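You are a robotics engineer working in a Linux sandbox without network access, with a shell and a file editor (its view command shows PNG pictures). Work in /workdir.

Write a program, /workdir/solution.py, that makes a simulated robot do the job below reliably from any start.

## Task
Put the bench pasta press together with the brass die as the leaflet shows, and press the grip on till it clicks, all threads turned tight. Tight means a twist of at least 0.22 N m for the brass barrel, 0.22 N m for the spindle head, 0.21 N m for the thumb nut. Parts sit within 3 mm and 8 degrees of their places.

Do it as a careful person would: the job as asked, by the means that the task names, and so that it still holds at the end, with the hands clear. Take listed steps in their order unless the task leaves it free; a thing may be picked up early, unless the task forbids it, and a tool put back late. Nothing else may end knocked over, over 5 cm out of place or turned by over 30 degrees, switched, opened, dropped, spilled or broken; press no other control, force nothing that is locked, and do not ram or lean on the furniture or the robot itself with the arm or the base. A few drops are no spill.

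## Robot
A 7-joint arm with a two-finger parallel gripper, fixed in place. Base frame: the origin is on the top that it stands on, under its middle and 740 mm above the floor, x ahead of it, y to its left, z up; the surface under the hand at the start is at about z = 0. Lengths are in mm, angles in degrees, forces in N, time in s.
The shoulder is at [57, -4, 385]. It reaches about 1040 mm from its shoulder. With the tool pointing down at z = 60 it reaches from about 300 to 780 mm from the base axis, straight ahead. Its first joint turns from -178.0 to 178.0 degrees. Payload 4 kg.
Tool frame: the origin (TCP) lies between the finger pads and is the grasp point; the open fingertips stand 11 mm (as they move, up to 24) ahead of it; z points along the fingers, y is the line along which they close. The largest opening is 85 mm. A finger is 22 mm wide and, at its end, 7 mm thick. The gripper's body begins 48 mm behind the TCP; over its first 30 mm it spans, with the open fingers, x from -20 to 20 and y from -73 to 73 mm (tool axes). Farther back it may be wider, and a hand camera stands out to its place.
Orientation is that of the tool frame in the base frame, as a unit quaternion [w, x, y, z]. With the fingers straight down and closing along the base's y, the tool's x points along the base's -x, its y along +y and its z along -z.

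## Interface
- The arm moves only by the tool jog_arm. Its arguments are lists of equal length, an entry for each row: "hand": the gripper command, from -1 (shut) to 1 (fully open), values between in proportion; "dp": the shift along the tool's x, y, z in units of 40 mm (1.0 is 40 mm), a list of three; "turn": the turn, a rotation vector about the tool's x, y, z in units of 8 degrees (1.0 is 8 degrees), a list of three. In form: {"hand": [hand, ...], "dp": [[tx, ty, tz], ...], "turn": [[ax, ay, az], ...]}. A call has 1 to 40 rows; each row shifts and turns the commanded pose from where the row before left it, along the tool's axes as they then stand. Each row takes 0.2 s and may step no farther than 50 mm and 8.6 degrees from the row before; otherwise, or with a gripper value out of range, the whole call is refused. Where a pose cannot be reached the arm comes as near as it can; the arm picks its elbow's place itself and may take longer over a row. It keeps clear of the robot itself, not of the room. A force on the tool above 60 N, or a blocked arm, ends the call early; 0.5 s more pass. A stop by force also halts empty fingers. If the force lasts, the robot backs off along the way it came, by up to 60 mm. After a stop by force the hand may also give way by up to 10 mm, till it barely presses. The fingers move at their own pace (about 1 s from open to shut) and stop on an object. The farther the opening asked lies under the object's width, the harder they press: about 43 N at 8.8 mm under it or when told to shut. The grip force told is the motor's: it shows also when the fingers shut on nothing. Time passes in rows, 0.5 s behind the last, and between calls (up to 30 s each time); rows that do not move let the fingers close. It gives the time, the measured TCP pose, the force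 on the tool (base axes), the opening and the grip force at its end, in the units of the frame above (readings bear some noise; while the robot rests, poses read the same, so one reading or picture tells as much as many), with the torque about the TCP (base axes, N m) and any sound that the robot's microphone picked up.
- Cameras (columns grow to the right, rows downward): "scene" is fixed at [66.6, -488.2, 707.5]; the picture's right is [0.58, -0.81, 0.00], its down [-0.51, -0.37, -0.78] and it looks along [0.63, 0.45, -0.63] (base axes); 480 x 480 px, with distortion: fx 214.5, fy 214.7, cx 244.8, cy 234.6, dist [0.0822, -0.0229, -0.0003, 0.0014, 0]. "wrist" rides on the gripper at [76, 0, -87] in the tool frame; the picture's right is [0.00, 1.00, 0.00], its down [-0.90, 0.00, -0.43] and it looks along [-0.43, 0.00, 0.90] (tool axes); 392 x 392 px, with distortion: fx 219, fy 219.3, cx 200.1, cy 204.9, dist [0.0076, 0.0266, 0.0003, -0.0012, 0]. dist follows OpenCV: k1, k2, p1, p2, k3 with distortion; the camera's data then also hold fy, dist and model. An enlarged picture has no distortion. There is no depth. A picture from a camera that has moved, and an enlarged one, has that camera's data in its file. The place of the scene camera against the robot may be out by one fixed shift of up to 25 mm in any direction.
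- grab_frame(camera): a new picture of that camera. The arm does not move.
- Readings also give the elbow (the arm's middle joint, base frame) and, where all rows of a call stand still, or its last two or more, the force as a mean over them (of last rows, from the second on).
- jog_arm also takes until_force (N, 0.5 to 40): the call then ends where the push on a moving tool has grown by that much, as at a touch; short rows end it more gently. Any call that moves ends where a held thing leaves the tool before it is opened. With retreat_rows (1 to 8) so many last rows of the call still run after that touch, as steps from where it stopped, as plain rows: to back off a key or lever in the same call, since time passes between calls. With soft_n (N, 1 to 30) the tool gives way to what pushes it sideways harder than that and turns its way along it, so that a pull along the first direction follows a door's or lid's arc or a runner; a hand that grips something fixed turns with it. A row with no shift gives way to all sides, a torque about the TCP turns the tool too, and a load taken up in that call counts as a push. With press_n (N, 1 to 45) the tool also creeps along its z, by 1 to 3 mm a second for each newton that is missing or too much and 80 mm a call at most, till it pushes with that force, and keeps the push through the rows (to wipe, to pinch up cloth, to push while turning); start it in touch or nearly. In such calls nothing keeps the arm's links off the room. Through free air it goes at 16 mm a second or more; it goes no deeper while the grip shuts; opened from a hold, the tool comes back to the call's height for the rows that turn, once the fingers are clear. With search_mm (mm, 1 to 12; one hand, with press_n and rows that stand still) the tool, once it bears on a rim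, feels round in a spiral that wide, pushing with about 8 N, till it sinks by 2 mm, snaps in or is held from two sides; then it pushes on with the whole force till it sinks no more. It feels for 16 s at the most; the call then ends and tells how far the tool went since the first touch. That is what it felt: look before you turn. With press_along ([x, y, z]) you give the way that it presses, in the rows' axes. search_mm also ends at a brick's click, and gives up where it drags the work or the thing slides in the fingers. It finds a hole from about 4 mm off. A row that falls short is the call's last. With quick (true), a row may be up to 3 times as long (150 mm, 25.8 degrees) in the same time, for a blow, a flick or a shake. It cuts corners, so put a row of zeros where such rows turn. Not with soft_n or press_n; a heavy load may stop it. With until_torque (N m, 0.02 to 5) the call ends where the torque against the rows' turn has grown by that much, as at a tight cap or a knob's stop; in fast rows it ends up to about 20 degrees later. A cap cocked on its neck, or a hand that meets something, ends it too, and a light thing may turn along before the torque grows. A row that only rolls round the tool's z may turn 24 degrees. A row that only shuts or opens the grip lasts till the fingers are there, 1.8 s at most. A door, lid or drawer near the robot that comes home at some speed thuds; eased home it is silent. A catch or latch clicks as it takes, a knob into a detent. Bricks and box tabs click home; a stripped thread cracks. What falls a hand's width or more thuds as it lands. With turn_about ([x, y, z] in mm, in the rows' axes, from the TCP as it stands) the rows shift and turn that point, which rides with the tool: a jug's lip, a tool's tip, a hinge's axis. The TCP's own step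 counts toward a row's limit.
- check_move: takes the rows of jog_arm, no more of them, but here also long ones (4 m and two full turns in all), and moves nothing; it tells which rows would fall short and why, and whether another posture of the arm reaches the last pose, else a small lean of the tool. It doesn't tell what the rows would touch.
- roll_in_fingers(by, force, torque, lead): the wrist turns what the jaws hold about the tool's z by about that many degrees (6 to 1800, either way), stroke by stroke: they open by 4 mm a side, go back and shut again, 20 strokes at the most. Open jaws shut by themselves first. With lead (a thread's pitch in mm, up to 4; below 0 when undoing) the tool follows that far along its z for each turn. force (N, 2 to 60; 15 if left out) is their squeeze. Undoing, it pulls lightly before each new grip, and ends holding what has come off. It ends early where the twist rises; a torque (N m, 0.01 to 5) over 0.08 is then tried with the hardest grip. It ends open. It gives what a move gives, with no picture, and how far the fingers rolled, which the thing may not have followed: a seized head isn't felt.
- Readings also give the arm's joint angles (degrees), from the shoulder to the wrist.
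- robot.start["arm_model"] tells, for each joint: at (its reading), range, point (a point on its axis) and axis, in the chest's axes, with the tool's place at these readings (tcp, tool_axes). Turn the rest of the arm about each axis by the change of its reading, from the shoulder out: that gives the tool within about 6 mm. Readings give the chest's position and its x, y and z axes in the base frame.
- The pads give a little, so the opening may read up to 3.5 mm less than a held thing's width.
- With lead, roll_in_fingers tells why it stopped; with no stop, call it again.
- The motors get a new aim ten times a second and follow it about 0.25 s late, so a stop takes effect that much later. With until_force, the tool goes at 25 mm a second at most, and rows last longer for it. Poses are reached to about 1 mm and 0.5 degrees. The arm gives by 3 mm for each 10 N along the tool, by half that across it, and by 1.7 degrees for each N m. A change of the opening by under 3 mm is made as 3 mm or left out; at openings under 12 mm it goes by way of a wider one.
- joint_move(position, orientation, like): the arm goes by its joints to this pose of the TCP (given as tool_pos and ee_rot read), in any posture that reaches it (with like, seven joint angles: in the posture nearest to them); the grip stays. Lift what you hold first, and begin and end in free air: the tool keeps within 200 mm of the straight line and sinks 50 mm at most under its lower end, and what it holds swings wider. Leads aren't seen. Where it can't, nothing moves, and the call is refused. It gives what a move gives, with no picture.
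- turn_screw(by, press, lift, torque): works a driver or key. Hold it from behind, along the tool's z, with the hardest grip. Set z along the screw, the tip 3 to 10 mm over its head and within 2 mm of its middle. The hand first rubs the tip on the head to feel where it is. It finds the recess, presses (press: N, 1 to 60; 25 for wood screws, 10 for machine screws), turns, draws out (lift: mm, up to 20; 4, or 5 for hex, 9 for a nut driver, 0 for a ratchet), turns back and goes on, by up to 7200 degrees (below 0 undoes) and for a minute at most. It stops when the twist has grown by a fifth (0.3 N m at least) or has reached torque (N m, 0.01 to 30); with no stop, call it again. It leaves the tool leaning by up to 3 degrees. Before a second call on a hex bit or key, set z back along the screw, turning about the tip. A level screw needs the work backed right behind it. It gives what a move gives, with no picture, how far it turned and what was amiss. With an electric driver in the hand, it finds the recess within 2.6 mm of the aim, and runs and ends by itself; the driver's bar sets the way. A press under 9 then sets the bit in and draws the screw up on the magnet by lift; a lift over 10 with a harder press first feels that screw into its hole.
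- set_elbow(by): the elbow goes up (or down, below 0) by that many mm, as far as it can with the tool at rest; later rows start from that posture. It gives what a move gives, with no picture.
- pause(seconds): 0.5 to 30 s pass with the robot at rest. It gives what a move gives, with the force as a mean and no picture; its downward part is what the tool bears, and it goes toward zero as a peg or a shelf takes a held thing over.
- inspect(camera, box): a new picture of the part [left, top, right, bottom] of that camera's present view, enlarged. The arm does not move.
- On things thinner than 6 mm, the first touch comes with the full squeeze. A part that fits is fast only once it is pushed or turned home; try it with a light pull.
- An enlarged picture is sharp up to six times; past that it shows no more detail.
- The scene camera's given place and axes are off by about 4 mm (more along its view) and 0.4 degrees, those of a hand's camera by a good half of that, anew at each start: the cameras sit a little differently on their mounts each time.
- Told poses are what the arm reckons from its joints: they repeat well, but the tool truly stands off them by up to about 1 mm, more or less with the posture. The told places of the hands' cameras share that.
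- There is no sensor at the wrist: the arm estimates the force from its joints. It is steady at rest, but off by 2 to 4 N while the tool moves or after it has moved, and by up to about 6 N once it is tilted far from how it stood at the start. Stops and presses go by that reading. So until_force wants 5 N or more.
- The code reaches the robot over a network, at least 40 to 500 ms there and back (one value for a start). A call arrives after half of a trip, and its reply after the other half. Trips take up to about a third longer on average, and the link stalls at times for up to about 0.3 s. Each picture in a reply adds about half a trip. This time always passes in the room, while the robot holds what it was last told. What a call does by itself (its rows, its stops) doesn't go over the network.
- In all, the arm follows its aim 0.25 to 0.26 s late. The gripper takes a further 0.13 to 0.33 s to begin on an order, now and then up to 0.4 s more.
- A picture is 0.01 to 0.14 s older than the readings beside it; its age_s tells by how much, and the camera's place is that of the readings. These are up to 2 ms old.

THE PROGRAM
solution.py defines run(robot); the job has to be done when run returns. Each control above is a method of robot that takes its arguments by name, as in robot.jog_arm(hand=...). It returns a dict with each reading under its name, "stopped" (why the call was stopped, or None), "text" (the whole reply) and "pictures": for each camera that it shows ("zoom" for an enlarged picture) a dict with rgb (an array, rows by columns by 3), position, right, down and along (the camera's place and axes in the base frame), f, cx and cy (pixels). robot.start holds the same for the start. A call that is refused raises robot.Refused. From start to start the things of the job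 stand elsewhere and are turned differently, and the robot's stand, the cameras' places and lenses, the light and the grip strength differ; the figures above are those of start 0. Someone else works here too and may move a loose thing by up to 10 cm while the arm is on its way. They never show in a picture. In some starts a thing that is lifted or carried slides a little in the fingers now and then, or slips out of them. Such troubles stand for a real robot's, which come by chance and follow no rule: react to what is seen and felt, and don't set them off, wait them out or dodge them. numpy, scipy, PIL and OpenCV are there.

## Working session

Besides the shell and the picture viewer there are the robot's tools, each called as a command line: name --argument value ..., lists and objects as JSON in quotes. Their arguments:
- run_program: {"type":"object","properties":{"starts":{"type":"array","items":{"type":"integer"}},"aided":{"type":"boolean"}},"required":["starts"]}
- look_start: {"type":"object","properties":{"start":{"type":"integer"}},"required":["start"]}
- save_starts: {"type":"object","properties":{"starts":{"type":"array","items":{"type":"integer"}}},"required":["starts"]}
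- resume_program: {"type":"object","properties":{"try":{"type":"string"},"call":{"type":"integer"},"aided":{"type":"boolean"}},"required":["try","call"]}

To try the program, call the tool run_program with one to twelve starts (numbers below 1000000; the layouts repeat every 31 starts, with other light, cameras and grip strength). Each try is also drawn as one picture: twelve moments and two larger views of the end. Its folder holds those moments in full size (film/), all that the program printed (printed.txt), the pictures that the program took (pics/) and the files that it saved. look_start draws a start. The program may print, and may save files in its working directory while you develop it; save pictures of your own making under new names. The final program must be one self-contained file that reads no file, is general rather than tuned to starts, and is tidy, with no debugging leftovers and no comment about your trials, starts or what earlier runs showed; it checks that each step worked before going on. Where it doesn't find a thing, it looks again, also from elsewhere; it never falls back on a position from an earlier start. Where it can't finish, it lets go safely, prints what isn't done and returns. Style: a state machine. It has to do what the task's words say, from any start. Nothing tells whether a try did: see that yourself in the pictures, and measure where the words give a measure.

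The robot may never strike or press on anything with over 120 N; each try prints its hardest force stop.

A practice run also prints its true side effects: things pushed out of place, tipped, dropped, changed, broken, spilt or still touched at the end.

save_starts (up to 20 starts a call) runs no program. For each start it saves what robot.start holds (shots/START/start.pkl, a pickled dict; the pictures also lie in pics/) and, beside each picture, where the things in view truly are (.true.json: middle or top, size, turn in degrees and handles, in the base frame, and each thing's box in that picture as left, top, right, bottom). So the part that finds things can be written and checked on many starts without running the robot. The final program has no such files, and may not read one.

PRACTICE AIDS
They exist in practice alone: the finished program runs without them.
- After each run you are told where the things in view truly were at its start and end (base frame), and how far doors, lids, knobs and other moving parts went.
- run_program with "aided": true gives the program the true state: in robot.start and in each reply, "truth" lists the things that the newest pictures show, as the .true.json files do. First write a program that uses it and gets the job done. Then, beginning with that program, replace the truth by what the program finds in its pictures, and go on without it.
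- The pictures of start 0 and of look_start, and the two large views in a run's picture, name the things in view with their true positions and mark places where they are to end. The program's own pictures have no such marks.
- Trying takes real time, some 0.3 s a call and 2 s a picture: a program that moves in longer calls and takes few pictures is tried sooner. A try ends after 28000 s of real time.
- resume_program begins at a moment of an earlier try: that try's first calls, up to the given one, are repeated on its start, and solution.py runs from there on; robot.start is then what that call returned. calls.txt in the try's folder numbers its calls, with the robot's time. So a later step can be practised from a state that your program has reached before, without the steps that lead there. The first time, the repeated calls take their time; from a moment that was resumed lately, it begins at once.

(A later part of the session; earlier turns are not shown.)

```bash
cd /workdir; cat src/45_space.py src/50_arm.py src/65_bench.py
```

```text
# ---------------------------------------------------------------- the room that the arm needs

WIDEST = 85.0
PAD_LENGTH = 37.5
PAD_WIDTH = 22.0
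LIMB_RADIUS = 55.0
CAMERA_PLACE = np.array([76.0, 0.0, -87.0])


def fingertip(opening):
    """How far the fingertips stand ahead of the TCP at an opening."""
    return math.sqrt(57.15 ** 2 - (opening / 2 - 5.1) ** 2) - 32.8


@cache
def hand_balls(opening):
    """Balls (x, y, z, radius) that fill out the hand and its cameras, in the tool frame."""
    y, tip = opening / 2, fingertip(opening)
    elbow = (57 + opening / 14, -64 - opening / 3.5)
    fourfold = [((x, y + 3.5, tip - 3), (x, y + 3.5, tip - 34), 3.5) for x in (2.7, 8)] + [
        ((2, y + 8, tip - 11), (2, y + 8, tip - 40), 6),
        ((9, y + 7.6, tip - 43), (9, y + 25, tip - 49), 7),
        ((8, y + 25, tip - 49), (8, *elbow), 7.5),
        ((13, y + 6, tip - 55), (13, 12.7, -80), 7.5),
        ((6, 10, -62), (6, 28, -84), 15)]
    rods = [(np.multiply(a, m), np.multiply(b, m), r) for a, b, r in fourfold
            for m in ((1, 1, 1), (1, -1, 1), (-1, 1, 1), (-1, -1, 1))]
    rods += [((0, 0, -128), (0, 0, -240), 41), ((0, 0, -250), (0, 0, -310), 50),
             ((-25, 0, -112), (25, 0, -112), 16), ((-42, -7, -95), (-42, 7, -95), 16), ((-42, 0, -110), (-42, 0, -112), 19),
             ((78, -10, -99), (78, 10, -99), 21), ((50, 0, -115), (52, 0, -115), 14), ((58, -32, -152), (58, 32, -152), 21)]
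    return np.vstack([np.column_stack([np.linspace(a, b, n), np.full(n, r)]) for a, b, r in rods
                      for n in [math.ceil(math.dist(a, b) / max(1.1 * r, 8)) + 1]])


def fingers(tool, opening):
    """The hand as it stands in its own camera's way."""
    y, tip = opening / 2, fingertip(opening)
    knuckle, elbow = np.array([y + 7.6, tip - 47.2]), np.array([57 + opening / 14, -64 - opening / 3.5])
    solids = [Block((-20, -32, -100), (20, 32, -50))]
    for side in (-1, 1):
        solids += [Block((-11, side * y, tip - PAD_LENGTH), (11, side * (y + 7), tip)),
                   Block((-8, side * (y + 2), tip - 45), (8, side * (y + 14), tip - 6)),
                   Link(knuckle * [side, 1], (side * 12.7, -80), 19.5, 6.5),
                   Link(knuckle * [side, 1], (knuckle + [18, -2]) * [side, 1], 15, 8),
                   Link((knuckle + [18, -2]) * [side, 1], elbow * [side, 1], 15, 8)]
    return Thing(Shape("fingers", "black", *solids), tool)


def clearance(centres, radii, things, within=30.0):
    """For each set of balls, the least room to some things, counted up to `within`."""
    room = np.full(len(centres), within)
    for thing in things:
        room = np.minimum(room, (thing.distance(centres, within + radii) - radii).min(1))
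    return room


def place_balls(tools, balls):
    return balls[:, :3] @ tools[:, :3, :3].transpose(0, 2, 1) + tools[:, None, :3, 3]


def hand_room(tools, opening, things, table=True):
    """For each tool pose, the hand's least room to some things and to the table."""
    balls = hand_balls(opening)
    centres = place_balls(np.reshape(tools, (-1, 4, 4)), balls)
    room = clearance(centres, balls[:, 3], things)
    leeway = np.where(balls[:, 3] < 6.5, 1.5, -3.0)
    return np.minimum(room, (centres[..., 2] - balls[:, 3] + leeway).min(1)) if table else room


def limb_centres(model, q):
    """For each posture, the centres of balls that fill out the elbow and the forearm."""
    joints = model.forward(q)[2]
    return np.stack([joints[:, a] + s * (joints[:, b] - joints[:, a])
                     for a, b, shares in ((1, 3, (0.5, 0.75)), (3, 5, np.linspace(0, 1, 7))) for s in shares], 1)


def arm_room(model, q, things):
    """For each posture, the least room round the elbow and the forearm."""
    centres = limb_centres(model, q)
    return np.minimum(clearance(centres, LIMB_RADIUS, things), centres[..., 2].min(1) - LIMB_RADIUS)


def self_room(model, q):
    """For each posture, about how much room the hand has to the upper arm."""
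    p, R, joints, _ = model.forward(q)
    centres = p[:, None] + np.array([[0, 0, 20], [0, 0, -100], [55, 0, -110], [0, 0, -220]]) @ R.transpose(0, 2, 1)
    link = joints[:, 3, None] - joints[:, 1, None]
    offset = centres - joints[:, 1, None]
    share = np.clip((offset * link).sum(2) / (link ** 2).sum(2), 0, 1)
    return np.linalg.norm(offset - share[..., None] * link, axis=2).min(1) - 110


class Router:
    """Finds ways through joint space that keep the arm and what it holds off the things about."""

    ROOM = 25.0

    def __init__(self, model, things, opening, held=None):
        self.model, self.things = model, things
        self.balls = hand_balls(opening)
        if held is not None:
            skin = carry(held.pose, held.shape.corners[::3])
            self.balls = np.vstack([self.balls, np.column_stack([skin, np.full(len(skin), 3.0)])])

    def tool_room(self, tools):
        """For each tool pose, the least room round the hand and what it holds."""
        centres, radii = place_balls(tools, self.balls), self.balls[:, 3]
        return np.minimum(clearance(centres, radii, self.things), (centres[..., 2] - radii).min(1))

    def rooms(self, q):
        """For each posture, the room that hand and arm have to each of the things, to the table and to each other."""
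        columns = [np.minimum(self_room(self.model, q), 30)]
        for centres, radii in ((place_balls(self.model.tools(q), self.balls), self.balls[:, 3]),
                               (limb_centres(self.model, q), LIMB_RADIUS)):
            columns += [clearance(centres, radii, [thing]) for thing in self.things]
            columns.append(np.minimum((centres[..., 2] - radii).min(1), 30))
        return np.column_stack(columns)

    def clear(self, a, b):
        """Whether the straight way from a to b is free; next to its ends it may be as tight as they are."""
        q = np.linspace(a, b, int(np.abs(b - a).max() / 2) + 3)
        rooms, marks = self.rooms(q), place_balls(self.model.tools(q), np.array([Z * 0, CAMERA_PLACE]))
        way = np.append(0, np.cumsum(np.linalg.norm(np.diff(marks, axis=0), axis=2).max(1)))[:, None]
        need = np.minimum(rooms[0] + 0.1 * way, rooms[-1] + 0.1 * (way[-1] - way)) - 2
        return bool(np.all(rooms >= np.minimum(need, self.ROOM)))

    def step_out(self, q, far=60.0):
        """The posture a short way from q that gives the most room and height, with the hand turned alike; or None."""
        p, R = self.model.forward(q[None])[:2]
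        ways = np.array([Z, -R[0, :, 2], *(unit(heading(side) + Z * rise) for rise in (2, 0.6, 0) for side in range(0, 360, 45))])
        steps, good = self.model.polish(np.tile(q, (len(ways), 1)), p + far * ways, R, 6)
        good &= (self.model.margin(steps).min(1) > 1) & (np.abs(steps - q).max(1) < 45)
        merits = self.rooms(steps).sum(1) + 25 * ways[:, 2] - 10 * self.model.strain(steps)
        return next((steps[k] for k in np.argsort(-merits) if good[k] and self.clear(q, steps[k])), None)

    def shortened(self, stops):
        """The stops after the first that can't be left out of a free way."""
        kept, at = [], 0
        while at < len(stops) - 1:
            at = next((k for k in range(len(stops) - 1, at + 1, -1) if self.clear(stops[at], stops[k])), at + 1)
            kept.append(stops[at])
        return kept

    def route(self, a, b):
        """The postures to pass on the way from a to b, or None."""
        if self.clear(a, b):
            return [b]
        outs, ins = [a], [b]
        for _ in range(5):
            for chain, other in ((outs, ins), (ins, outs)):
                step = self.step_out(chain[-1])
                if step is not None:
                    chain.append(step)
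                    if self.clear(step, other[-1]):
                        return self.shortened(outs + ins[::-1])
        for shoulder, elbow in ((10, 75), (0, 50)):
            stops = [outs[-1], *(np.array([q[0], shoulder, 0, elbow, *q[4:]]) for q in (outs[-1], ins[-1])), ins[-1]]
            if all(self.clear(p, q) for p, q in zip(stops, stops[1:])):
                return self.shortened(outs + stops[1:3] + ins[::-1])
        return None


# ---------------------------------------------------------------- the arm itself

import time  #D
np.set_printoptions(precision=1,suppress=True,linewidth=250)  #D
def log(*a):  #D
    with open('log.txt','a') as f: print(*a,file=f)  #D
KNOWN=('text','t','tool_pos','ee_rot','wrist_force','torque','opening','grip_force','joint angles','elbow',"joints allow a turn about the tool's z of",'chest position','chest axes','truth','pictures','mean force')  #D
COUNT=[0,0]  #D
SEEN=[]  #D
class Setback(Exception):
    """A step did not go as planned."""


class Refusal(Setback):
    """The robot would not take an order."""


class Arm:
    """Moves the robot, and takes pictures with the hand's camera."""

    ROW_TIME = 0.2

    def __init__(self, robot):
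        self.robot = robot
        self.reading = robot.start
        self.model = Kinematics(robot.start)
        self.asked_opening = WIDEST
        self.aim = self.tool
        self.lens = robot.start["pictures"]["wrist"]
        self.told_mount = inverse(self.tool) @ self.camera_of(self.lens)
        self.mount_error = np.eye(4)
        self.heard = ""

    @staticmethod
    def camera_of(picture):
        axes = np.column_stack([picture["right"], picture["down"], picture["along"]])
        return pose(picture["position"], Rot.from_matrix(axes).as_matrix())

    @property
    def tool(self):
        w, x, y, z = self.reading["ee_rot"]
        return pose(self.reading["tool_pos"], Rot.from_quat([x, y, z, w]).as_matrix())

    @property
    def joints(self):
        return np.array(self.reading["joint angles"])

    @property
    def opening(self):
        return self.reading["opening"]

    @property
    def force(self):
        return np.array(self.reading["wrist_force"])

    @property
    def mount(self):
        """The camera's pose in the tool frame."""
        return self.told_mount @ self.mount_error

    def call(self, control, **arguments):
        """Runs one of the robot's controls; gives the reason why it was stopped, if it was."""
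        try:
            self.reading = getattr(self.robot, control)(**arguments)
        except self.robot.Refused as refusal:
            log('REFUSED',COUNT[0],control,refusal,np.round(self.joints).astype(int).tolist(),np.round(arguments.get('like',[])).astype(int).tolist(),np.round(arguments.get('position',[])),self.reading['tool_pos'])  #D
            raise Refusal(f"{control} was refused: {refusal}") from refusal
        COUNT[0]+=1; log('>>',COUNT[0],control,{k:v for k,v in arguments.items() if k not in('hand','dp','turn','like','position','orientation','press_along')},len(arguments.get('dp',[])),self.reading['t'],self.reading['tool_pos'],self.reading['wrist_force'],self.reading['torque'][2],self.reading['opening'],np.round(self.joints).astype(int).tolist(),{k:str(v)[:110] for k,v in self.reading.items() if k not in KNOWN and v is not None and not k.startswith('stopped in')})  #D
        self.heard += str(self.reading.get("heard") or "")
        return self.reading["stopped"] or next((line for line in self.reading if line.startswith("out of reach")), None)

    def jog(self, steps, **options):
        """Runs rows, each given as a shift in mm and a rotation vector in degrees along the tool's axes."""
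        steps = np.reshape(steps, (-1, 6))
        hand = float(np.clip(2 * self.asked_opening / WIDEST - 1, -1, 1))
        for first in range(0, len(steps), 40):
            rows = steps[first:first + 40]
            stopped = self.call("jog_arm", hand=[hand] * len(rows), dp=(rows[:, :3] / 40).tolist(),
                                turn=(rows[:, 3:] / 8).tolist(), **options)
            if stopped or "press_n" in options:
                self.aim = self.tool
            else:
                for row in rows:
                    self.aim = self.aim @ twist(row)
            if stopped:
                return stopped
        return None

    def glide(self, goal, speed=100.0, **options):
        """Goes to a tool pose in a straight line."""
        change = inverse(self.aim) @ goal
        swing = Rot.from_matrix(change[:3, :3]).as_rotvec(degrees=True)
        far, wide = gap(self.aim, goal)
        count = max(1, math.ceil(far / (speed * self.ROW_TIME)), math.ceil(wide / 6))
        steps = [np.append(change[:3, 3] @ Rot.from_rotvec(swing * k / count, degrees=True).as_matrix(), swing) / count
                 for k in range(count)]
        return self.jog(steps, **options)

    def set_opening(self, opening):
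        self.asked_opening = float(np.clip(opening, 0, WIDEST))
        self.jog(np.zeros((3, 6)))

    def swing(self, q):
        """Goes by the joints to a posture; tells whether the robot found a way."""
        goal = self.model.tools(q[None])[0]
        x, y, z, w = Rot.from_matrix(goal[:3, :3]).as_quat().tolist()
        try:
            stopped = self.call("joint_move", position=goal[:3, 3].tolist(), orientation=[w, x, y, z], like=q.tolist())
        except Refusal:
            return False
        self.aim = self.tool if stopped else goal
        if stopped:
            raise Setback(f"the arm was stopped on its way: {stopped}")
        return True

    def trail(self, q):
        """Leads the tool by rows along the way that a joint move to the posture q would give it."""
        path = np.linspace(self.joints, q, 100)
        tools, steps, at, last = self.model.tools(path), [], self.aim, 0
        for k in range(1, len(path)):
            ahead = min(k + 1, len(path) - 1)
            far, wide = gap(at, tools[ahead])
            if k == ahead or far > 38 or wide > 7.5 or np.abs(path[ahead] - path[last]).max() > 9:
                change = inverse(at) @ tools[k]
                steps.append(np.append(change[:3, 3], Rot.from_matrix(change[:3, :3]).as_rotvec(degrees=True)))
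                at, last = tools[k], k
        stopped = self.jog(steps)
        if stopped:
            raise Setback(f"the arm was stopped on its way: {stopped}")

    def advance(self, q, halvings=2):
        """Goes to a posture; where the robot finds no way it does so by halves, and in the end by rows."""
        if self.swing(q):
            return
        if halvings:
            self.advance((self.joints + q) / 2, halvings - 1)
            self.advance(q, halvings - 1)
        else:
            self.trail(q)
            if np.abs(self.joints - q).max() > 8:
                self.swing(q)

    def follow(self, stops):
        """Passes through postures, in legs that keep the tool near a straight line; tells whether the arm kept to them."""
        start = self.joints
        for stop in stops:
            for legs in range(1, 9):
                path = self.model.forward(np.linspace(start, stop, 8 * legs + 1))[0]
                pieces = [path[8 * k:8 * k + 9] for k in range(legs)]
                if all(np.linalg.norm(p - np.linspace(p[0], p[-1], 9), axis=1).max() < 120
                       and p[:, 2].min() > min(p[0, 2], p[-1, 2]) - 25 for p in pieces):
                    break
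            for q in np.linspace(start, stop, legs + 1)[1:]:
                self.advance(q)
                if np.abs(self.joints - q).max() > 25:
                    return False
            start = stop
        return True

    def rewind(self, tool, posture):
        """Turns the hand round its own axis to a pose, and brings the arm back to a posture like the given one."""
        legs = math.ceil(np.abs(self.joints - posture)[:6].max() / 13 + 0.01)
        q = np.linspace(self.joints, posture, legs + 1)[1:]
        axes = [axes_from(tool[:3, 2], R[:, 0]) for R in self.model.forward(q)[1][:-1]] + [tool[:3, :3]]
        for via, R in zip(self.model.polish(q, tool[:3, 3], np.array(axes))[0], axes):
            if not self.swing(via):
                self.glide(pose(tool[:3, 3], R))

    def stroke(self, angle, **options):
        """Turns what lies between the jaws and lets go of it; gives the reason why it ended early, if it did."""
        stopped = self.call("roll_in_fingers", by=angle, force=25, **options)
        self.aim, self.asked_opening = self.tool, self.opening
        return stopped

    def picture(self, point=None, radius=None):
        """A view from the hand's camera: all that it sees, or enlarged round a point."""
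        size = np.array(self.lens["rgb"].shape[1::-1])
        middle, half = size / 2, size.min() / 2 - 1
        if point is not None:
            local = carry(inverse(self.tool @ self.mount), point)
            scale = self.lens["f"] / max(local[2], 30)
            half = np.clip(radius * scale, size.min() / 12, half)
            middle = np.clip([self.lens["cx"], self.lens["cy"]] + scale * local[:2], half, size - 1 - half)
        box = [int(round(v)) for v in (*(middle - half), *(middle + half))]
        reply = self.robot.inspect(camera="wrist", box=box)
        shot = reply["pictures"]["zoom"]
        view = View(shot["rgb"], shot["f"], (shot["cx"] - 0.5, shot["cy"] - 0.5), self.camera_of(shot) @ self.mount_error)
        view.blocked = view.cover([fingers(self.tool, self.opening)], border=round(2 + shot["f"] / 150))
        COUNT[0]+=1; COUNT[1]+=1; view.n=COUNT[0]; view.tool=self.tool; view.opening=self.opening; view.truth={t['name']:t for t in reply.get('truth',[])}; SEEN.append(view); del SEEN[:-8]  #D
        return view


# ---------------------------------------------------------------- the steps of the leaflet, and what is on the bench

@dataclass
class Thread:
    """The hold for turning a part, the thread's pitch, and the twist to stop at."""

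    hold: Hold
    lead: float
    torque: float


@dataclass
class Step:
    """The heights of a part's underside as it begins to go on, as it is let go, and at home."""

    shape: Shape
    entry: float
    rest: float
    home: float
    thread: Thread = None

    @property
    def slides_home(self):
        return self.rest - self.home > 10


STEPS = [
    Step(DIE, 100, 95.5, 94),
    Step(BARREL, 112, 96, 90, Thread(hold_at(Z * 80, 54.8, 12), 2, 0.42)),
    Step(PISTON, 186, 158, 112),
    Step(HEAD, 186, 179.3, 173.4, Thread(hold_at(Z * 31, 39, 6), 2, 0.42)),
    Step(CRANK, 267, 244.3, 244.3),
    Step(NUT, 267, 259.6, 254.3, Thread(hold_at(Z * 15, 27.6, 6), 1, 0.33)),
    Step(GRIP, 272.3, 256.3, 254.3)]
STEP_OF = {step.shape: step for step in STEPS}


class Bench:
    """What is known of the things on the bench."""

    def __init__(self):
        self.fixtures = {ROBOT_MOUNT: Thing(ROBOT_MOUNT, np.eye(4))}
        self.mounted = {}
        self.loose = {}
        self.upset = set()

    @property
    def stand(self):
        return self.fixtures[STAND]

    @property
    def stack(self):
        return [self.stand, *self.mounted.values()]

    def set_stand(self, stand):
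        self.fixtures.update({STAND: stand, WALLS: Thing(WALLS, stand.pose)})

    def things(self, without=None):
        everything = [*self.fixtures.values(), *self.mounted.values(), *self.loose.values()]
        return [thing for thing in everything if thing.shape is not without]

    def hiders(self, *without):
        """The things that may stand between the camera and some others."""
        return [thing for thing in self.things(WALLS) if thing.shape not in without]

    def standing(self):
        """The tall things that stay where they are."""
        return self.hiders(REST, *self.loose)

    def on_table(self, point):
        x, y, _ = carry(inverse(self.stand.pose), point)
        return -570 < x < 610 and -400 < y < 400

    def note(self, thing):
        """Takes down where a loose thing is; whatever was thought to be there has gone."""
        self.loose = {shape: other for shape, other in self.loose.items() if np.linalg.norm(other.middle - thing.middle) > 20}
        self.loose[thing.shape] = thing

    def seats(self, shape, height):
        """The poses that a part can have at a height over its place, in sets, the best set first."""
        place = carry(self.mounted[CRANK].pose, X * CRANK_THROW) if shape is GRIP else self.stand.place
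        place = place * [1, 1, 0] + Z * height
        if shape is not CRANK:
            return [np.array([pose(place, turn(Z, yaw)) for yaw in range(0, 360, 15)])]
        shown = bearing(self.stand.pose[:3, 0])
        nearest = shown + wrap(bearing(self.mounted[HEAD].pose[:3, 0]) - shown, 90)
        return [np.array([pose(place, turn(Z, nearest + yaw)) for yaw in yaws]) for yaws in ((0,), (90, 180, 270))]

    def free_spot(self, part):
        """A free piece of the table in easy reach where a part could be left."""
        grid = carry(self.stand.pose, np.array([(x, y, 0.0) for x in range(-400, 401, 30) for y in range(-280, 141, 30)]))
        room = clearance(grid[:, None] + Z * [[10], [90]], 0.0, self.things(part.shape), 150.0)
        awkward = np.abs(np.linalg.norm(grid, axis=1) - 520) / 3 + np.linalg.norm(grid - part.middle, axis=1) / 15
        return grid[np.argmax(room - awkward)]

    def parking(self, part):
        """The poses in which a part could be left on the table, in sets, the handiest first.

        The crank may also be left on a slant, from which it sinks flat.
        """
        spot, sets = self.free_spot(part), []
        lies = [lie[:2] for lie in LIES[part.shape]]
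        if part.shape is CRANK:
            lies += [(tilt, 0) for tilt in (30, -30, 50, -50, 65, -65)] + [(0, 55), (0, -55)]
        for tilt, roll in sorted(lies, key=lambda lie: abs(lie[0]) + 1.3 * abs(lie[1])):
            spins = range(0, 360, 15) if tilt % 180 and part.shape is not CRANK else [0]
            rests = [resting(part.shape, tilt, roll, 2.5) @ pose(axes=turn(Z, spin)) for spin in spins]
            sets.append(np.array([pose(spot, turn(Z, yaw)) @ rest for yaw in range(0, 360, 15) for rest in rests]))
        return sets
```

```bash
cd /workdir; grep -v '^>>' data/b034/034_start76/log.txt | cut -c1-200 | sed -n '/===== LOCATE 3/,$p' | head -150
```

```text
===== LOCATE 3 t 555.5 call 182
spot 186 spindle head score 0.5 len 855
spot 186 [110.5 463.   15. ] ('spindle head', array([116.5, 491.1,  19.2]), 0.5, 89)
spot 187 crank arm score 0.65 len 417
spot 187 [209.2 401.4  15. ] ('crank arm', array([244.5, 435.8,  14. ]), 0.65, 102)
rest? [([105.0, 466.0], 0.23, 205), ([99.0, 490.0], 0.05, 146), ([48.0, 541.0], 0.42, 250)]
refine 189 spindle head score 0.49 len 1733 [116.3 491.   19.2] 111
refine 191 spindle head score 0.49 len 1733 [116.3 491.   19.2] 111
===== TAKE 3 t 570.8 call 191
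===== NUDGE 3 t 570.8 call 191
push (np.float64(-1.4), array([ 11.3, -64. ,   0. ]), 40)
===== LOCATE 3 t 594.2 call 197
spot 200 spindle head score 0.45 len 1067
spot 200 [103.7 423.4  15. ] ('spindle head', array([117.6, 448. ,  19.2]), 0.45, 58)
spot 201 crank arm score 0.65 len 610
spot 201 [261.  455.6  15. ] ('crank arm', array([244.5, 435.7,  14. ]), 0.65, 149)
rest? [([111.0, 447.0], 0.1, 440), ([219.0, 427.0], 0.12, 464), ([123.0, 437.0], 0.07, 358)]
refine 203 spindle head score 0.46 len 2008 [117.6 448.   19.2] 111
refine 205 spindle head score 0.46 len 2008 [117.6 448.   19.2] 111
===== TAKE 3 t 602.4 call 205
plan PARK 3.2 w 64.8 open 85.0 lean 23 pitch 130 [ 7.  -1.9  0.5] 1.1 0.2
confirm 210 spindle head score 0.7 len 843 [-0.3  0.5 -0.5] [-0.7  0.3  0. ] 0.68
held 215 spindle head score 0.66 len 625 ([0.61, 0.66, 0.66, 0.65, 0.65], 5) [1.4 1.1] [ 98.  378.   97.4]
===== PARK 3 t 628.1 call 215
SETBACK the arm was stopped on its way: the held thing left the tool; the commanded pose is now the measured one
===== RECOVER 3 t 640.4 call 219
===== CHECK 3 t 644.9 call 221
check 225 piston score 0.45 len 376 [-0.  -0.8 -1.7] 0.2 0.0
===== SURVEY 3 t 654.9 call 225
REFUSED 226 joint_move it found no way there; nothing moved [64, 40, -6, 84, -21, 66, 122] [89, 25, 0, 63, 0, 92, -119] [ 64. 489. 470.] [131.6, 488.3, 248.0]
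REFUSED 227 joint_move it found no way there; nothing moved [76, 32, -4, 74, -10, 79, 1] [89, 25, 0, 63, 0, 92, -119] [ 64. 489. 470.] [97.2, 499.9, 350.7]
REFUSED 228 joint_move it found no way there; nothing moved [83, 29, -2, 68, -5, 86, -59] [89, 25, 0, 63, 0, 92, -119] [ 64. 489. 470.] [80.1, 498.1, 408.3]
spot 231 [-266.9  374.2   15. ] ('spindle head', array([-281.1,  396.1,   19.2]), 0.55, 150)
spot 232 [-61.9 243.5  15. ] ('blue die', array([-63., 235.,   9.]), 0.82, 137)
spot 233 [219.1 411.   15. ] ('crank arm', array([244.3, 436.3,  14. ]), 0.65, 147)
spot 234 [337.4 610.5  15. ] ('thumb nut', array([337.2, 611.4,   9.5]), 0.81, 73)
REFUSED 234 joint_move it found no way there; nothing moved [86, 25, -6, 63, 2, 92, -121] [89, 25, 0, 63, 0, 92, -29] [ 64. 489. 470.] [64.5, 488.1, 470.5]
REFUSED 235 joint_move it found no way there; nothing moved [87, 25, -4, 63, 2, 92, -76] [89, 25, 0, 63, 0, 92, -29] [ 64. 489. 470.] [64.7, 488.2, 470.3]
REFUSED 235 joint_move it found no way there; nothing moved [87, 25, -4, 63, 2, 92, -76] [88, 25, -2, 63, 1, 92, -53] [ 64. 488. 470.] [64.7, 488.2, 470.3]
REFUSED 236 joint_move it found no way there; nothing moved [84, 25, -9, 63, 4, 92, -55] [89, 25, 0, 63, 0, 92, -29] [ 64. 489. 470.] [64.6, 488.0, 470.1]
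REFUSED 237 joint_move it found no way there; nothing moved [82, 26, -14, 63, 6, 93, -34] [89, 25, 0, 63, 0, 92, -29] [ 64. 489. 470.] [64.0, 489.1, 470.0]
REFUSED 238 joint_move it found no way there; nothing moved [82, 26, -14, 63, 6, 93, -34] [89, 25, 0, 63, 0, 92, 91] [ 64. 489. 470.] [64.0, 489.1, 470.0]
REFUSED 239 joint_move it found no way there; nothing moved [84, 25, -9, 63, 4, 92, 27] [89, 25, 0, 63, 0, 92, 91] [ 64. 489. 470.] [64.0, 488.1, 469.2]
REFUSED 240 joint_move it found no way there; nothing moved [86, 25, -6, 64, 3, 92, 58] [89, 25, 0, 63, 0, 92, 91] [ 64. 489. 470.] [63.6, 488.1, 469.1]
REFUSED 241 joint_move it found no way there; nothing moved [82, 25, -13, 63, 6, 92, 86] [89, 25, 0, 63, 0, 92, 91] [ 64. 489. 470.] [64.3, 488.4, 469.8]
spot 243 [148.3  17.9  15. ] None
===== LOCATE 3 t 691.6 call 243
spot 246 spindle head score 0.54 len 1143
spot 246 [-261.4  375.4   15. ] ('spindle head', array([-282.1,  394.5,   19.2]), 0.54, 160)
rest? [([-263.0, 375.0], 0.12, 190), ([-281.0, 371.0], 0.22, 268), ([-264.0, 402.0], 0.09, 321)]
refine 248 spindle head score 0.51 len 2180 [-282.   394.5   19.2] 111
refine 250 spindle head score 0.51 len 2180 [-282.   394.5   19.2] 111
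===== TAKE 3 t 702.9 call 250
plan PARK 2.6 w 64.8 open 85.0 lean 29 pitch 140 [ 0.3  0.  16.2] 1.0 0.2
confirm 254 spindle head score 0.64 len 1111 [-0.1 -0.2 -1.7] [-0.1 -0.3  0. ] 0.56
held 259 spindle head score 0.74 len 792 ([0.69, 0.74, 0.74, 0.26, 0.74], 5) [2.  0.4] [-246.5  368.   104. ]
===== PARK 3 t 731.6 call 259
held 262 spindle head score 0.79 len 791 ([0.79, 0.79, 0.79, 0.29, 0.79], 5) [0.9 0.1] [-215.   390.1   83.3]
===== LOCATE 3 t 745.5 call 266
spot 269 spindle head score 0.52 len 1132
spot 269 [-235.5  388.9   15. ] ('spindle head', array([-257.4,  372. ,   19.2]), 0.52, 137)
rest? [([-264.0, 387.0], 0.07, 249), ([-239.0, 401.0], 0.09, 260), ([-275.0, 388.0], 0.05, 334)]
refine 271 spindle head score 0.53 len 2046 [-257.7  371.9   19.2] 111
refine 273 spindle head score 0.53 len 2046 [-257.7  371.9   19.2] 111
===== TAKE 3 t 753.5 call 273
plan MOUNT 5.2 w 64.8 open 85.0 lean 34 pitch 80 [ 8.9 -2.4 20.6] 1.9 0.6
SETBACK there is no free way to the spindle head
===== RECOVER 3 t 759.5 call 274
===== LOCATE 3 t 762.4 call 275
spot 278 spindle head score 0.53 len 1138
spot 278 [-234.2  389.2   15. ] ('spindle head', array([-257.1,  372.1,   19.2]), 0.53, 144)
rest? [([-246.0, 383.0], 0.08, 198), ([-276.0, 390.0], 0.09, 347), ([-253.0, 398.0], 0.2, 284)]
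refine 280 spindle head score 0.52 len 2052 [-257.3  371.9   19.2] 111
refine 282 spindle head score 0.52 len 2052 [-257.3  371.9   19.2] 111
===== TAKE 3 t 771.8 call 282
plan MOUNT 5.3 w 64.8 open 85.0 lean 18 pitch 100 [ 5.1 -1.4  8.1] 1.0 0.2
SETBACK there is no free way to the spindle head
===== RECOVER 3 t 777.9 call 283
===== LOCATE 3 t 781.0 call 284
spot 287 spindle head score 0.57 len 1133
spot 287 [-234.6  388.7   15. ] ('spindle head', array([-257.3,  372.1,   19.2]), 0.57, 190)
rest? [([-250.0, 388.0], 0.07, 164), ([-235.0, 374.0], 0.19, 245), ([-244.0, 352.0], 0.06, 334)]
refine 289 spindle head score 0.52 len 2037 [-257.3  371.9   19.2] 111
refine 291 spindle head score 0.52 len 2037 [-257.3  371.9   19.2] 111
===== TAKE 3 t 790.4 call 291
plan MOUNT 7.2 w 64.8 open 85.0 lean 34 pitch 80 [ 8.9 -2.4 20.6] 1.9 0.6
SETBACK there is no free way to the spindle head
===== RECOVER 3 t 796.8 call 292
===== LOCATE 3 t 799.7 call 293
spot 296 spindle head score 0.55 len 1136
spot 296 [-234.6  388.7   15. ] ('spindle head', array([-257.2,  372.2,   19.2]), 0.55, 175)
rest? [([-221.0, 398.0], 0.14, 198), ([-247.0, 390.0], 0.2, 257), ([-251.0, 351.0], 0.06, 388)]
refine 298 spindle head score 0.49 len 2054 [-257.2  372.1   19.2] 111
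refine 300 spindle head score 0.49 len 2054 [-257.2  372.1   19.2] 111
===== TAKE 3 t 809.0 call 300
plan MOUNT 7.3 w 64.8 open 85.0 lean 18 pitch 100 [ 5.1 -1.4  8.1] 1.0 0.2
SETBACK there is no free way to the spindle head
===== RECOVER 3 t 815.3 call 301
===== LOCATE 3 t 818.5 call 302
spot 305 spindle head score 0.55 len 1132
spot 305 [-234.   388.3   15. ] ('spindle head', array([-257.3,  371.8,   19.2]), 0.55, 165)
rest? [([-246.0, 390.0], 0.02, 197), ([-277.0, 388.0], 0.06, 356), ([-239.0, 413.0], 0.06, 331)]
refine 307 spindle head score 0.52 len 2052 [-257.4  371.7   19.2] 111
refine 309 spindle head score 0.52 len 2052 [-257.4  371.7   19.2] 111
===== TAKE 3 t 827.8 call 309
plan MOUNT 9.2 w 64.8 open 85.0 lean 34 pitch 80 [ 8.9 -2.4 20.6] 1.9 0.6
SETBACK there is no free way to the spindle head
===== RECOVER 3 t 834.2 call 310
===== LOCATE 3 t 837.1 call 311
spot 314 spindle head score 0.56 len 1138
spot 314 [-233.9  388.8   15. ] ('spindle head', array([-257.1,  372. ,   19.2]), 0.56, 182)
rest? [([-259.0, 393.0], 0.14, 253), ([-243.0, 386.0], 0.2, 246), ([-233.0, 411.0], 0.03, 243)]
refine 316 spindle head score 0.51 len 2054 [-257.1  371.8   19.2] 111
refine 318 spindle head score 0.51 len 2054 [-257.1  371.8   19.2] 111
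===== TAKE 3 t 846.4 call 318
plan MOUNT 9.3 w 64.8 open 85.0 lean 18 pitch 100 [ 5.1 -1.4  8.1] 1.0 0.2
SETBACK there is no free way to the spindle head
===== RECOVER 3 t 853.0 call 319
===== LOCATE 3 t 856.2 call 320
spot 323 spindle head score 0.54 len 1132
spot 323 [-235.  389.   15.] ('spindle head', array([-257.2,  372.3,   19.2]), 0.54, 163)
rest? [([-264.0, 389.0], 0.08, 233), ([-232.0, 392.0], 0.22, 189), ([-226.0, 414.0], 0.07, 252)]
refine 325 spindle head score 0.49 len 2051 [-257.3  372.1   19.2] 111
refine 327 spindle head score 0.49 len 2051 [-257.3  372.1   19.2] 111
===== TAKE 3 t 865.5 call 327
plan MOUNT 11.2 w 64.8 open 85.0 lean 34 pitch 80 [ 8.9 -2.4 20.6] 1.9 0.6
SETBACK there is no free way to the spindle head
===== RECOVER 3 t 872.0 call 328
===== LOCATE 3 t 874.9 call 329
spot 332 spindle head score 0.55 len 1135
spot 332 [-234.4  388.7   15. ] ('spindle head', array([-257.4,  371.9,   19.2]), 0.55, 167)
rest? [([-248.0, 395.0], 0.09, 216), ([-257.0, 399.0], 0.13, 282), ([-225.0, 412.0], 0.05, 260)]
refine 334 spindle head score 0.52 len 2045 [-257.5  371.9   19.2] 111
refine 336 spindle head score 0.52 len 2045 [-257.5  371.9   19.2] 111
===== TAKE 3 t 884.1 call 336
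plan MOUNT 13.2 w 64.8 open 85.0 lean 34 pitch 80 [ 8.9 -2.4 20.6] 1.9 0.6
SETBACK there is no free way to the spindle head
===== RECOVER 3 t 890.6 call 337
===== LOCATE 3 t 893.5 call 338
spot 341 spindle head score 0.54 len 1129
spot 341 [-233.9  388.4   15. ] ('spindle head', array([-257.4,  372.1,   19.2]), 0.54, 161)
rest? [([-268.0, 396.0], 0.01, 253), ([-267.0, 396.0], 0.06, 279), ([-239.0, 386.0], 0.14, 186)]
refine 343 spindle head score 0.51 len 2043 [-257.6  371.8   19.2] 111
refine 345 spindle head score 0.51 len 2043 [-257.6  371.8   19.2] 111
===== TAKE 3 t 902.6 call 345
plan MOUNT 15.2 w 64.8 open 85.0 lean 34 pitch 80 [ 8.9 -2.4 20.6] 1.9 0.6
SETBACK there is no free way to the spindle head
===== RECOVER 3 t 909.0 call 346
===== LOCATE 3 t 911.9 call 347
spot 350 spindle head score 0.57 len 1132
```

```bash
cd /workdir; cat dev/off.py; ls data/b034/034_start76/dbg | grep -i ck | head -60; grep -n '^>> 27[0-9]' data/b034/034_start76/log.txt | cut -c1-250
```

```text
import sys,glob,pickle,time; sys.path[:0]=['/workdir','/workdir/dev']
import lib
from lib import *
lib.log=lambda *a:None
np.set_printoptions(precision=1,suppress=True,linewidth=200)
SH={s.name:s for s in vars(lib).values() if isinstance(s,Shape)}
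def dbg(run): return (glob.glob(f'/workdir/data/b*/{run}/dbg')+glob.glob(f'/workdir/runs/{run}/dbg'))[0]
class Fake:
    Refused=RuntimeError
    def __init__(s,start): s.start=start
def ck(run,n,state='*'):
    d=dbg(run); first=pickle.load(open(d+'/000_ck_FIND_STAND.pkl','rb')); c=pickle.load(open(glob.glob(f'{d}/{n:03d}_ck_{state}.pkl')[0],'rb'))
    j=Job(Fake(first['start'])); a=j.arm; b=j.bench
    for k in ('fixtures','mounted','loose'): setattr(b,k,{SH[s]:Thing(SH[s],p) for s,p in c[k].items()})
    b.upset={SH[s] for s in c['upset']}; j.secured={SH[s] for s in c['secured']}
    j.held=c['held'] and Thing(SH[c['held'][0]],c['held'][1])
    for k,v in c["job"].items(): setattr(j,k,v)
    for k,v in c['arm'].items(): setattr(a,k,v)
    setq(j,c['joints'],a.asked_opening if not j.held else j.held_width); return j
def setq(j,q,opening=None):
    a=j.arm; T=j.model.tools(np.array([q],float))[0]; x,y,z,w=Rot.from_matrix(T[:3,:3]).as_quat()
    a.reading=dict(a.reading); a.reading.update({'joint angles':list(q),'tool_pos':list(T[:3,3]),'ee_rot':[w,x,y,z]}); a.aim=T
    if opening is not None: a.reading['opening']=opening
def shot(f):
    d=pickle.load(open(f,'rb')); rgb=cv2.imdecode(d['png'],1); v=View(rgb,d['focal'],d['centre'],d['camera']); v.blocked=np.unpackbits(d['blocked'])[:rgb.shape[0]*rgb.shape[1]].reshape(rgb.shape[:2]).copy()
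    v.tool=d['tool']; v.opening=d['opening']; d['view']=v
    for k in ('things','world'): d[k]=[Thing(SH[s],p) for s,p in d[k]]
    if d['held']: d['width']=d['held'][2]; d['held']=Thing(SH[d['held'][0]],d['held'][1])
    return d
def draw(v,things,s=1,sp=5,text=None,hiders=()):
    im=(255*(v.rgb[...,::-1]/255.)**.8).astype('u1'); im[v.blocked>0]//=2
    im=cv2.resize(im,None,fx=s,fy=s,interpolation=cv2.INTER_CUBIC)
    if things:
        _,px,_=v.trace(things,sp/v.scale(things[-1].middle),hiders)
        for p in ((px+.5)*s-.5): cv2.circle(im,tuple(np.round(p*8).astype(int).tolist()),6,(0,255,0),-1,cv2.LINE_AA,3)
    if text: cv2.putText(im,text,(3,14),0,.45,(0,255,255),1)
    return im
def sheet(ims,cols,f='/workdir/tmp/m.png'):
    ims=list(ims); ims+=[ims[0]*0]*(-len(ims)%cols); cv2.imwrite(f,np.vstack([np.hstack(ims[k:k+cols]) for k in range(0,len(ims),cols)]))
000_ck_FIND_STAND.pkl
016_ck_CALIBRATE.pkl
030_ck_SURVEY.pkl
053_ck_LOCATE.pkl
062_ck_TAKE.pkl
071_ck_MOUNT.pkl
075_stack.jpg
075_stack.pkl
080_ck_CHECK.pkl
083_check.jpg
083_check.pkl
083_ck_LOCATE.pkl
093_ck_TAKE.pkl
102_ck_MOUNT.pkl
107_stack.jpg
107_stack.pkl
112_ck_CHECK.pkl
114_check.jpg
114_check.pkl
114_ck_FASTEN.pkl
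119_stack.jpg
119_stack.pkl
150_ck_CHECK.pkl
154_check.jpg
154_check.pkl
154_ck_LOCATE.pkl
163_ck_TAKE.pkl
171_ck_MOUNT.pkl
175_stack.jpg
175_stack.pkl
180_ck_CHECK.pkl
182_check.jpg
182_check.pkl
182_ck_LOCATE.pkl
191_ck_NUDGE.pkl
191_ck_TAKE.pkl
197_ck_LOCATE.pkl
205_ck_TAKE.pkl
215_ck_PARK.pkl
219_ck_RECOVER.pkl
221_ck_CHECK.pkl
225_check.jpg
225_check.pkl
225_ck_SURVEY.pkl
243_ck_LOCATE.pkl
250_ck_TAKE.pkl
259_ck_PARK.pkl
266_ck_LOCATE.pkl
273_ck_TAKE.pkl
274_ck_RECOVER.pkl
275_ck_LOCATE.pkl
282_ck_TAKE.pkl
283_ck_RECOVER.pkl
284_ck_LOCATE.pkl
291_ck_TAKE.pkl
292_ck_RECOVER.pkl
293_ck_LOCATE.pkl
300_ck_TAKE.pkl
301_ck_RECOVER.pkl
302_ck_LOCATE.pkl
338:>> 272 joint_move {} 0 753.5 [-148.8, 434.8, 61.3] [-0.6, 0.6, -1.6] 0.07 84.8 [92, 64, -4, 86, -39, 57, 146] {}
343:>> 274 jog_arm {} 3 759.5 [-148.7, 434.8, 61.4] [-1.0, 0.3, -1.4] 0.05 84.8 [92, 64, -4, 86, -39, 57, 146] {}
346:>> 275 pause {'seconds': 2} 0 762.4 [-148.7, 434.9, 61.4] [-0.9, 0.1, -1.3] 0.02 84.8 [92, 64, -4, 86, -39, 57, 146] {}
348:>> 276 joint_move {} 0 765.9 [-177.2, 418.6, 192.4] [-0.7, 2.0, -1.1] -0.04 84.8 [83, 48, -36, 93, 2, 50, 98] {}
```

```bash
cd /workdir; cat src/40_kin.py src/20_kit.py; cat dev/dry.py | head -150
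```

```text
# ---------------------------------------------------------------- the arm as a model

class Kinematics:
    """The arm's forward and inverse kinematics, for many postures at once."""

    def __init__(self, start):
        model = start["arm_model"]
        chest = np.array(start["chest position"])
        self.home = np.array(model["at"])
        self.low, self.high = np.array(model["range"]).T
        self.points = np.array(model["point"]) + chest
        self.axes = np.array([unit(a) for a in model["axis"]])
        self.tcp = np.array(model["tcp"]) + chest
        self.tool = Rot.from_matrix(np.array(model["tool_axes"]).T).as_matrix()
        _, tool, joints, _ = self.forward(np.zeros((1, 7)))
        self.upright_tool = tool[0]
        self.shoulder = np.append(joints[0, 0, :2], joints[0, 1, 2])
        self.upper = joints[0, 3, 2] - joints[0, 1, 2]
        self.fore = joints[0, 5, 2] - joints[0, 3, 2]
        self.hand = np.linalg.norm(self.tcp - self.points[5])

    def forward(self, q):
        """Tool places, tool axes, joint places and joint axes for postures q."""
        turn = np.tile(np.eye(3), (len(q), 1, 1))
        shift = np.zeros((len(q), 3))
        joints, axes = [], []
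        for point, axis, angle in zip(self.points, self.axes, np.radians(q - self.home).T):
            joints.append(turn @ point + shift)
            axes.append(turn @ axis)
            turn = turn @ Rot.from_rotvec(angle[:, None] * axis).as_matrix()
            shift = joints[-1] - turn @ point
        return turn @ self.tcp + shift, turn @ self.tool, np.stack(joints, 1), np.stack(axes, 1)

    def tools(self, q):
        T = np.tile(np.eye(4), (len(q), 1, 1))
        T[:, :3, 3], T[:, :3, :3] = self.forward(q)[:2]
        return T

    def polish(self, q, p, R, rounds=4):
        """The postures nearest to q that reach the poses, and which of them truly do."""
        for _ in range(rounds + 1):
            at, tool, joints, axes = self.forward(q)
            error = np.hstack([(p - at) / 300, Rot.from_matrix(R @ tool.transpose(0, 2, 1)).as_rotvec()])
            J = np.concatenate([np.cross(axes, at[:, None] - joints) / 300, axes], 2)
            step = J @ np.linalg.solve(J.transpose(0, 2, 1) @ J + 1e-4 * np.eye(6), error[..., None])
            q = q + np.clip(np.degrees(step[..., 0]), -20, 20)
        return q, np.abs(error).max(1) < 2e-3

    def margin(self, q):
        return np.minimum(q - self.low, self.high - q)

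    def strain(self, q):
        """How awkward postures are: joints near their ends, the elbow far out, the wrist or the arm straight."""
        tight = np.maximum(1 - self.margin(q) / 22, 0)
        return (3 * (tight ** 2).sum(1) + (q[:, 2] / 90) ** 2 + (q[:, 1] < 0) + (q[:, 4] / 200) ** 4 + 0.3 * (q[:, 5] < 0)
                + np.maximum(1 - np.abs(q[:, 5]) / 20, 0) + np.maximum(1 - q[:, 3] / 35, 0))

    def effort(self, q, start):
        """The strain of postures, with the trouble of getting to them."""
        return self.strain(q) + np.abs(q - start).max(1) / 400 + 0.5 * (q[:, 5] * start[5] < 0)

    def postures(self, tools, swivels=(0, -18, 18, -36, 36)):
        """All postures that reach the tool poses, with the index of the pose of each."""
        tools = np.reshape(tools, (-1, 4, 4))
        p, R = tools[:, :3, 3], tools[:, :3, :3]
        reach = p - self.hand * R[:, :, 2] - self.shoulder
        span = np.linalg.norm(reach, axis=1)
        index = np.repeat(np.flatnonzero((span < self.upper + self.fore - 2) & (span > 230)), len(swivels))
        if not len(index):
            return np.zeros((0, 7)), index
        reach, span = reach[index], span[index]
        swivel = np.resize(np.radians(swivels), len(index))
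        bend = np.arccos((span ** 2 - self.upper ** 2 - self.fore ** 2) / (2 * self.upper * self.fore))
        rise = np.arcsin(self.fore * np.sin(bend) / span)
        aim = np.column_stack([np.arctan2(reach[:, 1], reach[:, 0]), np.arccos(reach[:, 2] / span), swivel])
        upper = Rot.from_euler("ZYZ", aim) * Rot.from_euler("Y", -rise[:, None])
        wrist = (upper * Rot.from_euler("Y", bend[:, None])).inv() * Rot.from_matrix(R[index] @ self.upright_tool.T)
        both = lambda r: [r.as_euler("ZYZ", degrees=True) * [1, s, 1] + [t, 0, t] for s, t in ((1, 0), (-1, 180))]
        q = np.vstack([np.column_stack([a, np.degrees(bend), b]) for a in both(upper) for b in both(wrist)])
        q = wrap(q * [1, 1, -1, 1, -1, 1, -1])
        index = np.tile(index, 4)
        facing = np.abs(q[:, 2]) < 100
        q, index = q[facing], index[facing]
        q, good = self.polish(q, p[index], R[index])
        q = wrap(q)
        good &= self.margin(q).min(1) > 2
        return q[good], index[good]


# ---------------------------------------------------------------- the kit
# Each part's z points up as it is mounted, from its underside.

RING = Lathe([(22, 70), (42, 70), (42, 88), (30.2, 88), (30.2, 99), (29, 100), (23, 100), (22, 99)])
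STAND = Shape(
    "stand", "red", RING,
    Block((-16.5, 63, 10), (16.5, 95, 85)), Block((-16, 36, 70), (16, 68, 85)), Block((-60, 40, 0), (60, 124, 10)))
DIE_PROFILE = [(0, 0), (19.6, 0), (21.7, 2.4), (21.7, 6), (26.5, 6), (26.5, 17), (25.5, 18), (0, 18)]
DIE = Shape("brass die", "brass", Lathe(DIE_PROFILE))
SPARE_DIE = Shape("blue die", "blue", Lathe(DIE_PROFILE))
BARREL = Shape("brass barrel", "brass", Lathe([
    (32.7, 0), (35.7, 0), (35.8, 26), (27.2, 26), (27.4, 96), (24.2, 96), (24.2, 22), (31, 22), (31, 1.6)], groove=(35.8, 22.2)))
PISTON = Shape("piston", "white", Lathe([
    (0, 0), (21.5, 0), (23.5, 2), (23.5, 19), (22.5, 20), (9, 20), (9, 41.2), (8.2, 42), (0, 42)]))
HEAD = Shape("spindle head", "brass", Lathe([
    (0, 12), (28.2, 12), (28.2, 1.6), (29.7, 0), (32.5, 0), (32.6, 15.6), (30.7, 17.6), (19.8, 17.6), (19.7, 37.7),
    (7, 37.7), (7, 66.7), (10.9, 66.7), (10.9, 70.8), (3, 70.8), (3, 92.4), (2, 93.6), (0, 93.6)], groove=(32.6, 12.1)))
SQUARE = Shape("spindle's square", "steel", Block((-5.5, -5.5, 70.8), (5.5, 5.5, 78)))
CRANK_THROW = 88.0
CRANK = Shape(
    "crank arm", "steel",
    Block((-16, -12, 0), (100, 12, 10)), Block((-6.2, -6.2, -0.01), (6.2, 6.2, 10.01), hollow=True),
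    Lathe([(0, 10), (4, 10), (4, 27), (3, 28), (0, 28)], x=CRANK_THROW))
NUT = Shape("thumb nut", "black", Lathe([(3.4, 0), (6.9, 0), (6.9, 7), (13.8, 7), (13.8, 19), (3.4, 19)]))
GRIP = Shape("wooden grip", "beech", Lathe([
    (0, 20), (4.3, 20), (4.3, 1), (5.5, 0), (11, 0), (11.1, 20), (13.5, 36), (12.9, 47), (11.3, 50.5), (9, 52), (0, 52)],
    groove=(11.1, 19.9)))
REST = Shape(
    "crank rest", "walnut",
    Block((-34, -24, 0), (-22, 24, 12)), Block((22, -24, 0), (34, 24, 12)), Block((-24, -8, 0), (24, 8, 4)))
LEAFLET = Shape("leaflet", "paper", Block((-210, 0, 0), (210, 2, 305)))
LEAFLET_LEAN = 29
ROBOT_MOUNT = Shape(
    "robot's mount", "black",
    Block((-112, -135, 0), (112, 210, 102)), Block((-100, 130, 0), (-30, 200, 1100)), Block((10, -50, 0), (110, 50, 330)))
WALLS = Shape("walls", "grey", Block((-900, 440, -100), (900, 900, 1500)), Block((-900, -900, -100), (-590, 900, 1500)))


"""kinematic dry run with perfect perception"""
import sys; sys.path[:0]=['/workdir/dev']
from off import *
import types, builtins
OK=lambda: Fit(np.eye(4),np.eye(4),1.,1000.)
lib.note=lambda *a:None; lib.checkpoint=lambda *a:None; lib.print=lambda *a:None
lib.refine=lambda t,v,h:(t,OK()); lib.fit=lambda *a,**k:OK(); lib.recognise=lambda *a:None; lib.recognise_rest=lambda *a:None
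def mbp(p,*a): return p,OK()
mbp.tries=0; lib.measure_between_pads=mbp; lib.measure_mounted=lambda p,v,h:(p,OK())
EV=[]
def lg(*a):
    if a[0]=='=====': EV.append(a[1][:3].lower())
    if a[0]=='SETBACK': EV.append('!'+str(a[1]))
    if a[0]=='push': EV.append(f'<{a[1] and (a[1][0],a[1][2])}>')
    if a[0]=='plan': EV.append(f'[{a[1][0]}{a[2]}/{a[8]}/{a[10]}]')
lib.log=lg
class Dry(Job):
    def __init__(s,k):
        super().__init__(Fake(pickle.load(open(f'/workdir/shots/{k}/start.pkl','rb')))); a=s.arm; s.calibrated=True; s.PATIENCE=5
        a.picture=lambda *x:types.SimpleNamespace(eye=carry(a.tool,CAMERA_PLACE),n=0)
        def call(control,**k):
            if control=='joint_move':
                q=np.array(k['like']); r=s.router().rooms(np.linspace(a.joints,q,30)); 
                if r.min()<min(r[0].min(),r[-1].min(),3)-2.5: EV.append(f'!!graze{r.min():.0f}')
                setq(s,q)
            if control=='roll_in_fingers': return 'twist'
            if control=='jog_arm':
                if s.held and k.get('until_force')==18:
                    r=min(s.router().rooms(s.model.polish(a.joints[None],(a.aim@pose(np.array(k['dp'][0])*40*n))[None,:3,3],a.aim[None,:3,:3])[0])[0,1:1+len(s.bench.things())].min() for n in range(1,len(k['dp'])+1))
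                    if r<-2.5: EV.append(f'!!lift{r:.0f}')
                T=a.aim; q=a.joints
                for dp,tn in zip(k['dp'],k['turn']):
                    T=T@twist(np.r_[np.array(dp)*40,np.array(tn)*8]); q2,good=s.model.polish(q[None],T[None,:3,3],T[None,:3,:3],5)
                    if not good[0] or s.model.margin(q2).min()<0: EV.append('!!short'); break
                    q=q2[0]
                keep=a.aim; setq(s,q); a.aim=keep
                if arm_room(s.model,q[None],s.bench.things())[0]<0: EV.append('!!arm')
                w=(k['hand'][0]+1)*42.5
                a.reading['opening']=s.held_width if abs(s.held_width-12-w)<.01 or (s.held_width<12 and w==0) else w
                if k.get('press_n',0)>11: a.heard+='snap'
                if k.get('until_force')==6: return 'touch'
        a.call=call
    def sweep(s,found,*a): found.update({sh:1 for sh in s.bench.loose})
    def sight_square(s,v): pass
    def park(s):
        sh=s.held.shape; r=super().park(); t=s.bench.loose[sh]
        if sh is CRANK and t.axis[2]>.3: s.bench.loose[sh]=Thing(sh,pose(t.middle*[1,1,0],turn(Z,bearing(t.pose[:3,0])))@resting(sh))
        EV.append('>%d'%angle_between(t.axis,Z)); return r
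    def go(s,until=None):
        EV.clear(); st=s.next_task()
        while st is not State.DONE:
            if until and until in s.secured: return True
            EV.append(st.name[:3].lower())
            if st is State.GIVE_UP: s.give_up(); return False
            try: st=getattr(s,st.name.lower())()
            except Setback as e: EV.append('!'+str(e)); st=s.detour(State.RECOVER,str(e))
        return True
W=pickle.load(open('/workdir/data/worlds.pkl','rb'))
def world(k,n=0):
    j=Dry(k); b=j.bench; w={SH[x]:Thing(SH[x],p.copy()) for x,p in W[k].items()}
    b.set_stand(w.pop(STAND)); b.fixtures.update({s:w.pop(s) for s in (LEAFLET,REST) if s in w}); b.loose=w
    for st in STEPS[:n]:
        sh=st.shape; del b.loose[sh]; b.mounted[sh]=Thing(sh,b.seats(sh,st.home)[0][0]); b.mounted[sh].pose[:3,:3]=b.stand.pose[:3,:3]; j.secured.add(sh)
    if n:
        q=j.model.postures(pose(b.stand.place+Z*400,axes_from(-Z,b.stand.place)))[0]; setq(j,q[np.argmin(j.model.strain(q))])
    return j
def put(j,sh,lie,rng,near):
    for _ in range(500):
        c=near+heading(rng.uniform(0,360))*rng.uniform(0,130)
        t=Thing(sh,pose(c*[1,1,0],turn(Z,rng.uniform(0,360)))@resting(sh,*lie[:2]))
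        if clearance(carry(t.pose,sh.corners)[None],0.,j.bench.things(sh))[0]>2 and j.bench.on_table(t.middle): break
    j.bench.loose[sh]=t; j.bench.upset.add(sh); return t
short=lambda: ' '.join(k for k,_ in __import__('itertools').groupby(e for e in EV if e not in('loc','tak','che','fas','rec','mou','pre','fin','par','nud')))
if __name__=='__main__':
    mode,half=sys.argv[1],int(sys.argv[2])
    if mode=='all':
        for k in list(W)[half::2]:
            t=time.time(); j=world(k); ok=j.go(); builtins.print(k,ok,short(),round(time.time()-t),flush=True)
    else:
        rng=np.random.default_rng(half)
        for n,st in enumerate(STEPS):
            if mode!='drop' and mode not in st.shape.name: continue
            for lie in LIES[st.shape]:
                for rep in range(int(sys.argv[3])):
                    k=list(W)[rng.integers(len(W))]; t0=time.time(); j=world(k,n)
                    t=put(j,st.shape,lie,rng,j.bench.stand.place if rep%2 else j.bench.loose[st.shape].middle)
                    ok=j.go(st.shape); builtins.print(st.shape.name,lie[:2],k,carry(inverse(j.bench.stand.pose),t.middle)[:2].round(),'OK' if ok else 'FAIL',short()[:230],round(time.time()-t0),flush=True)
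```

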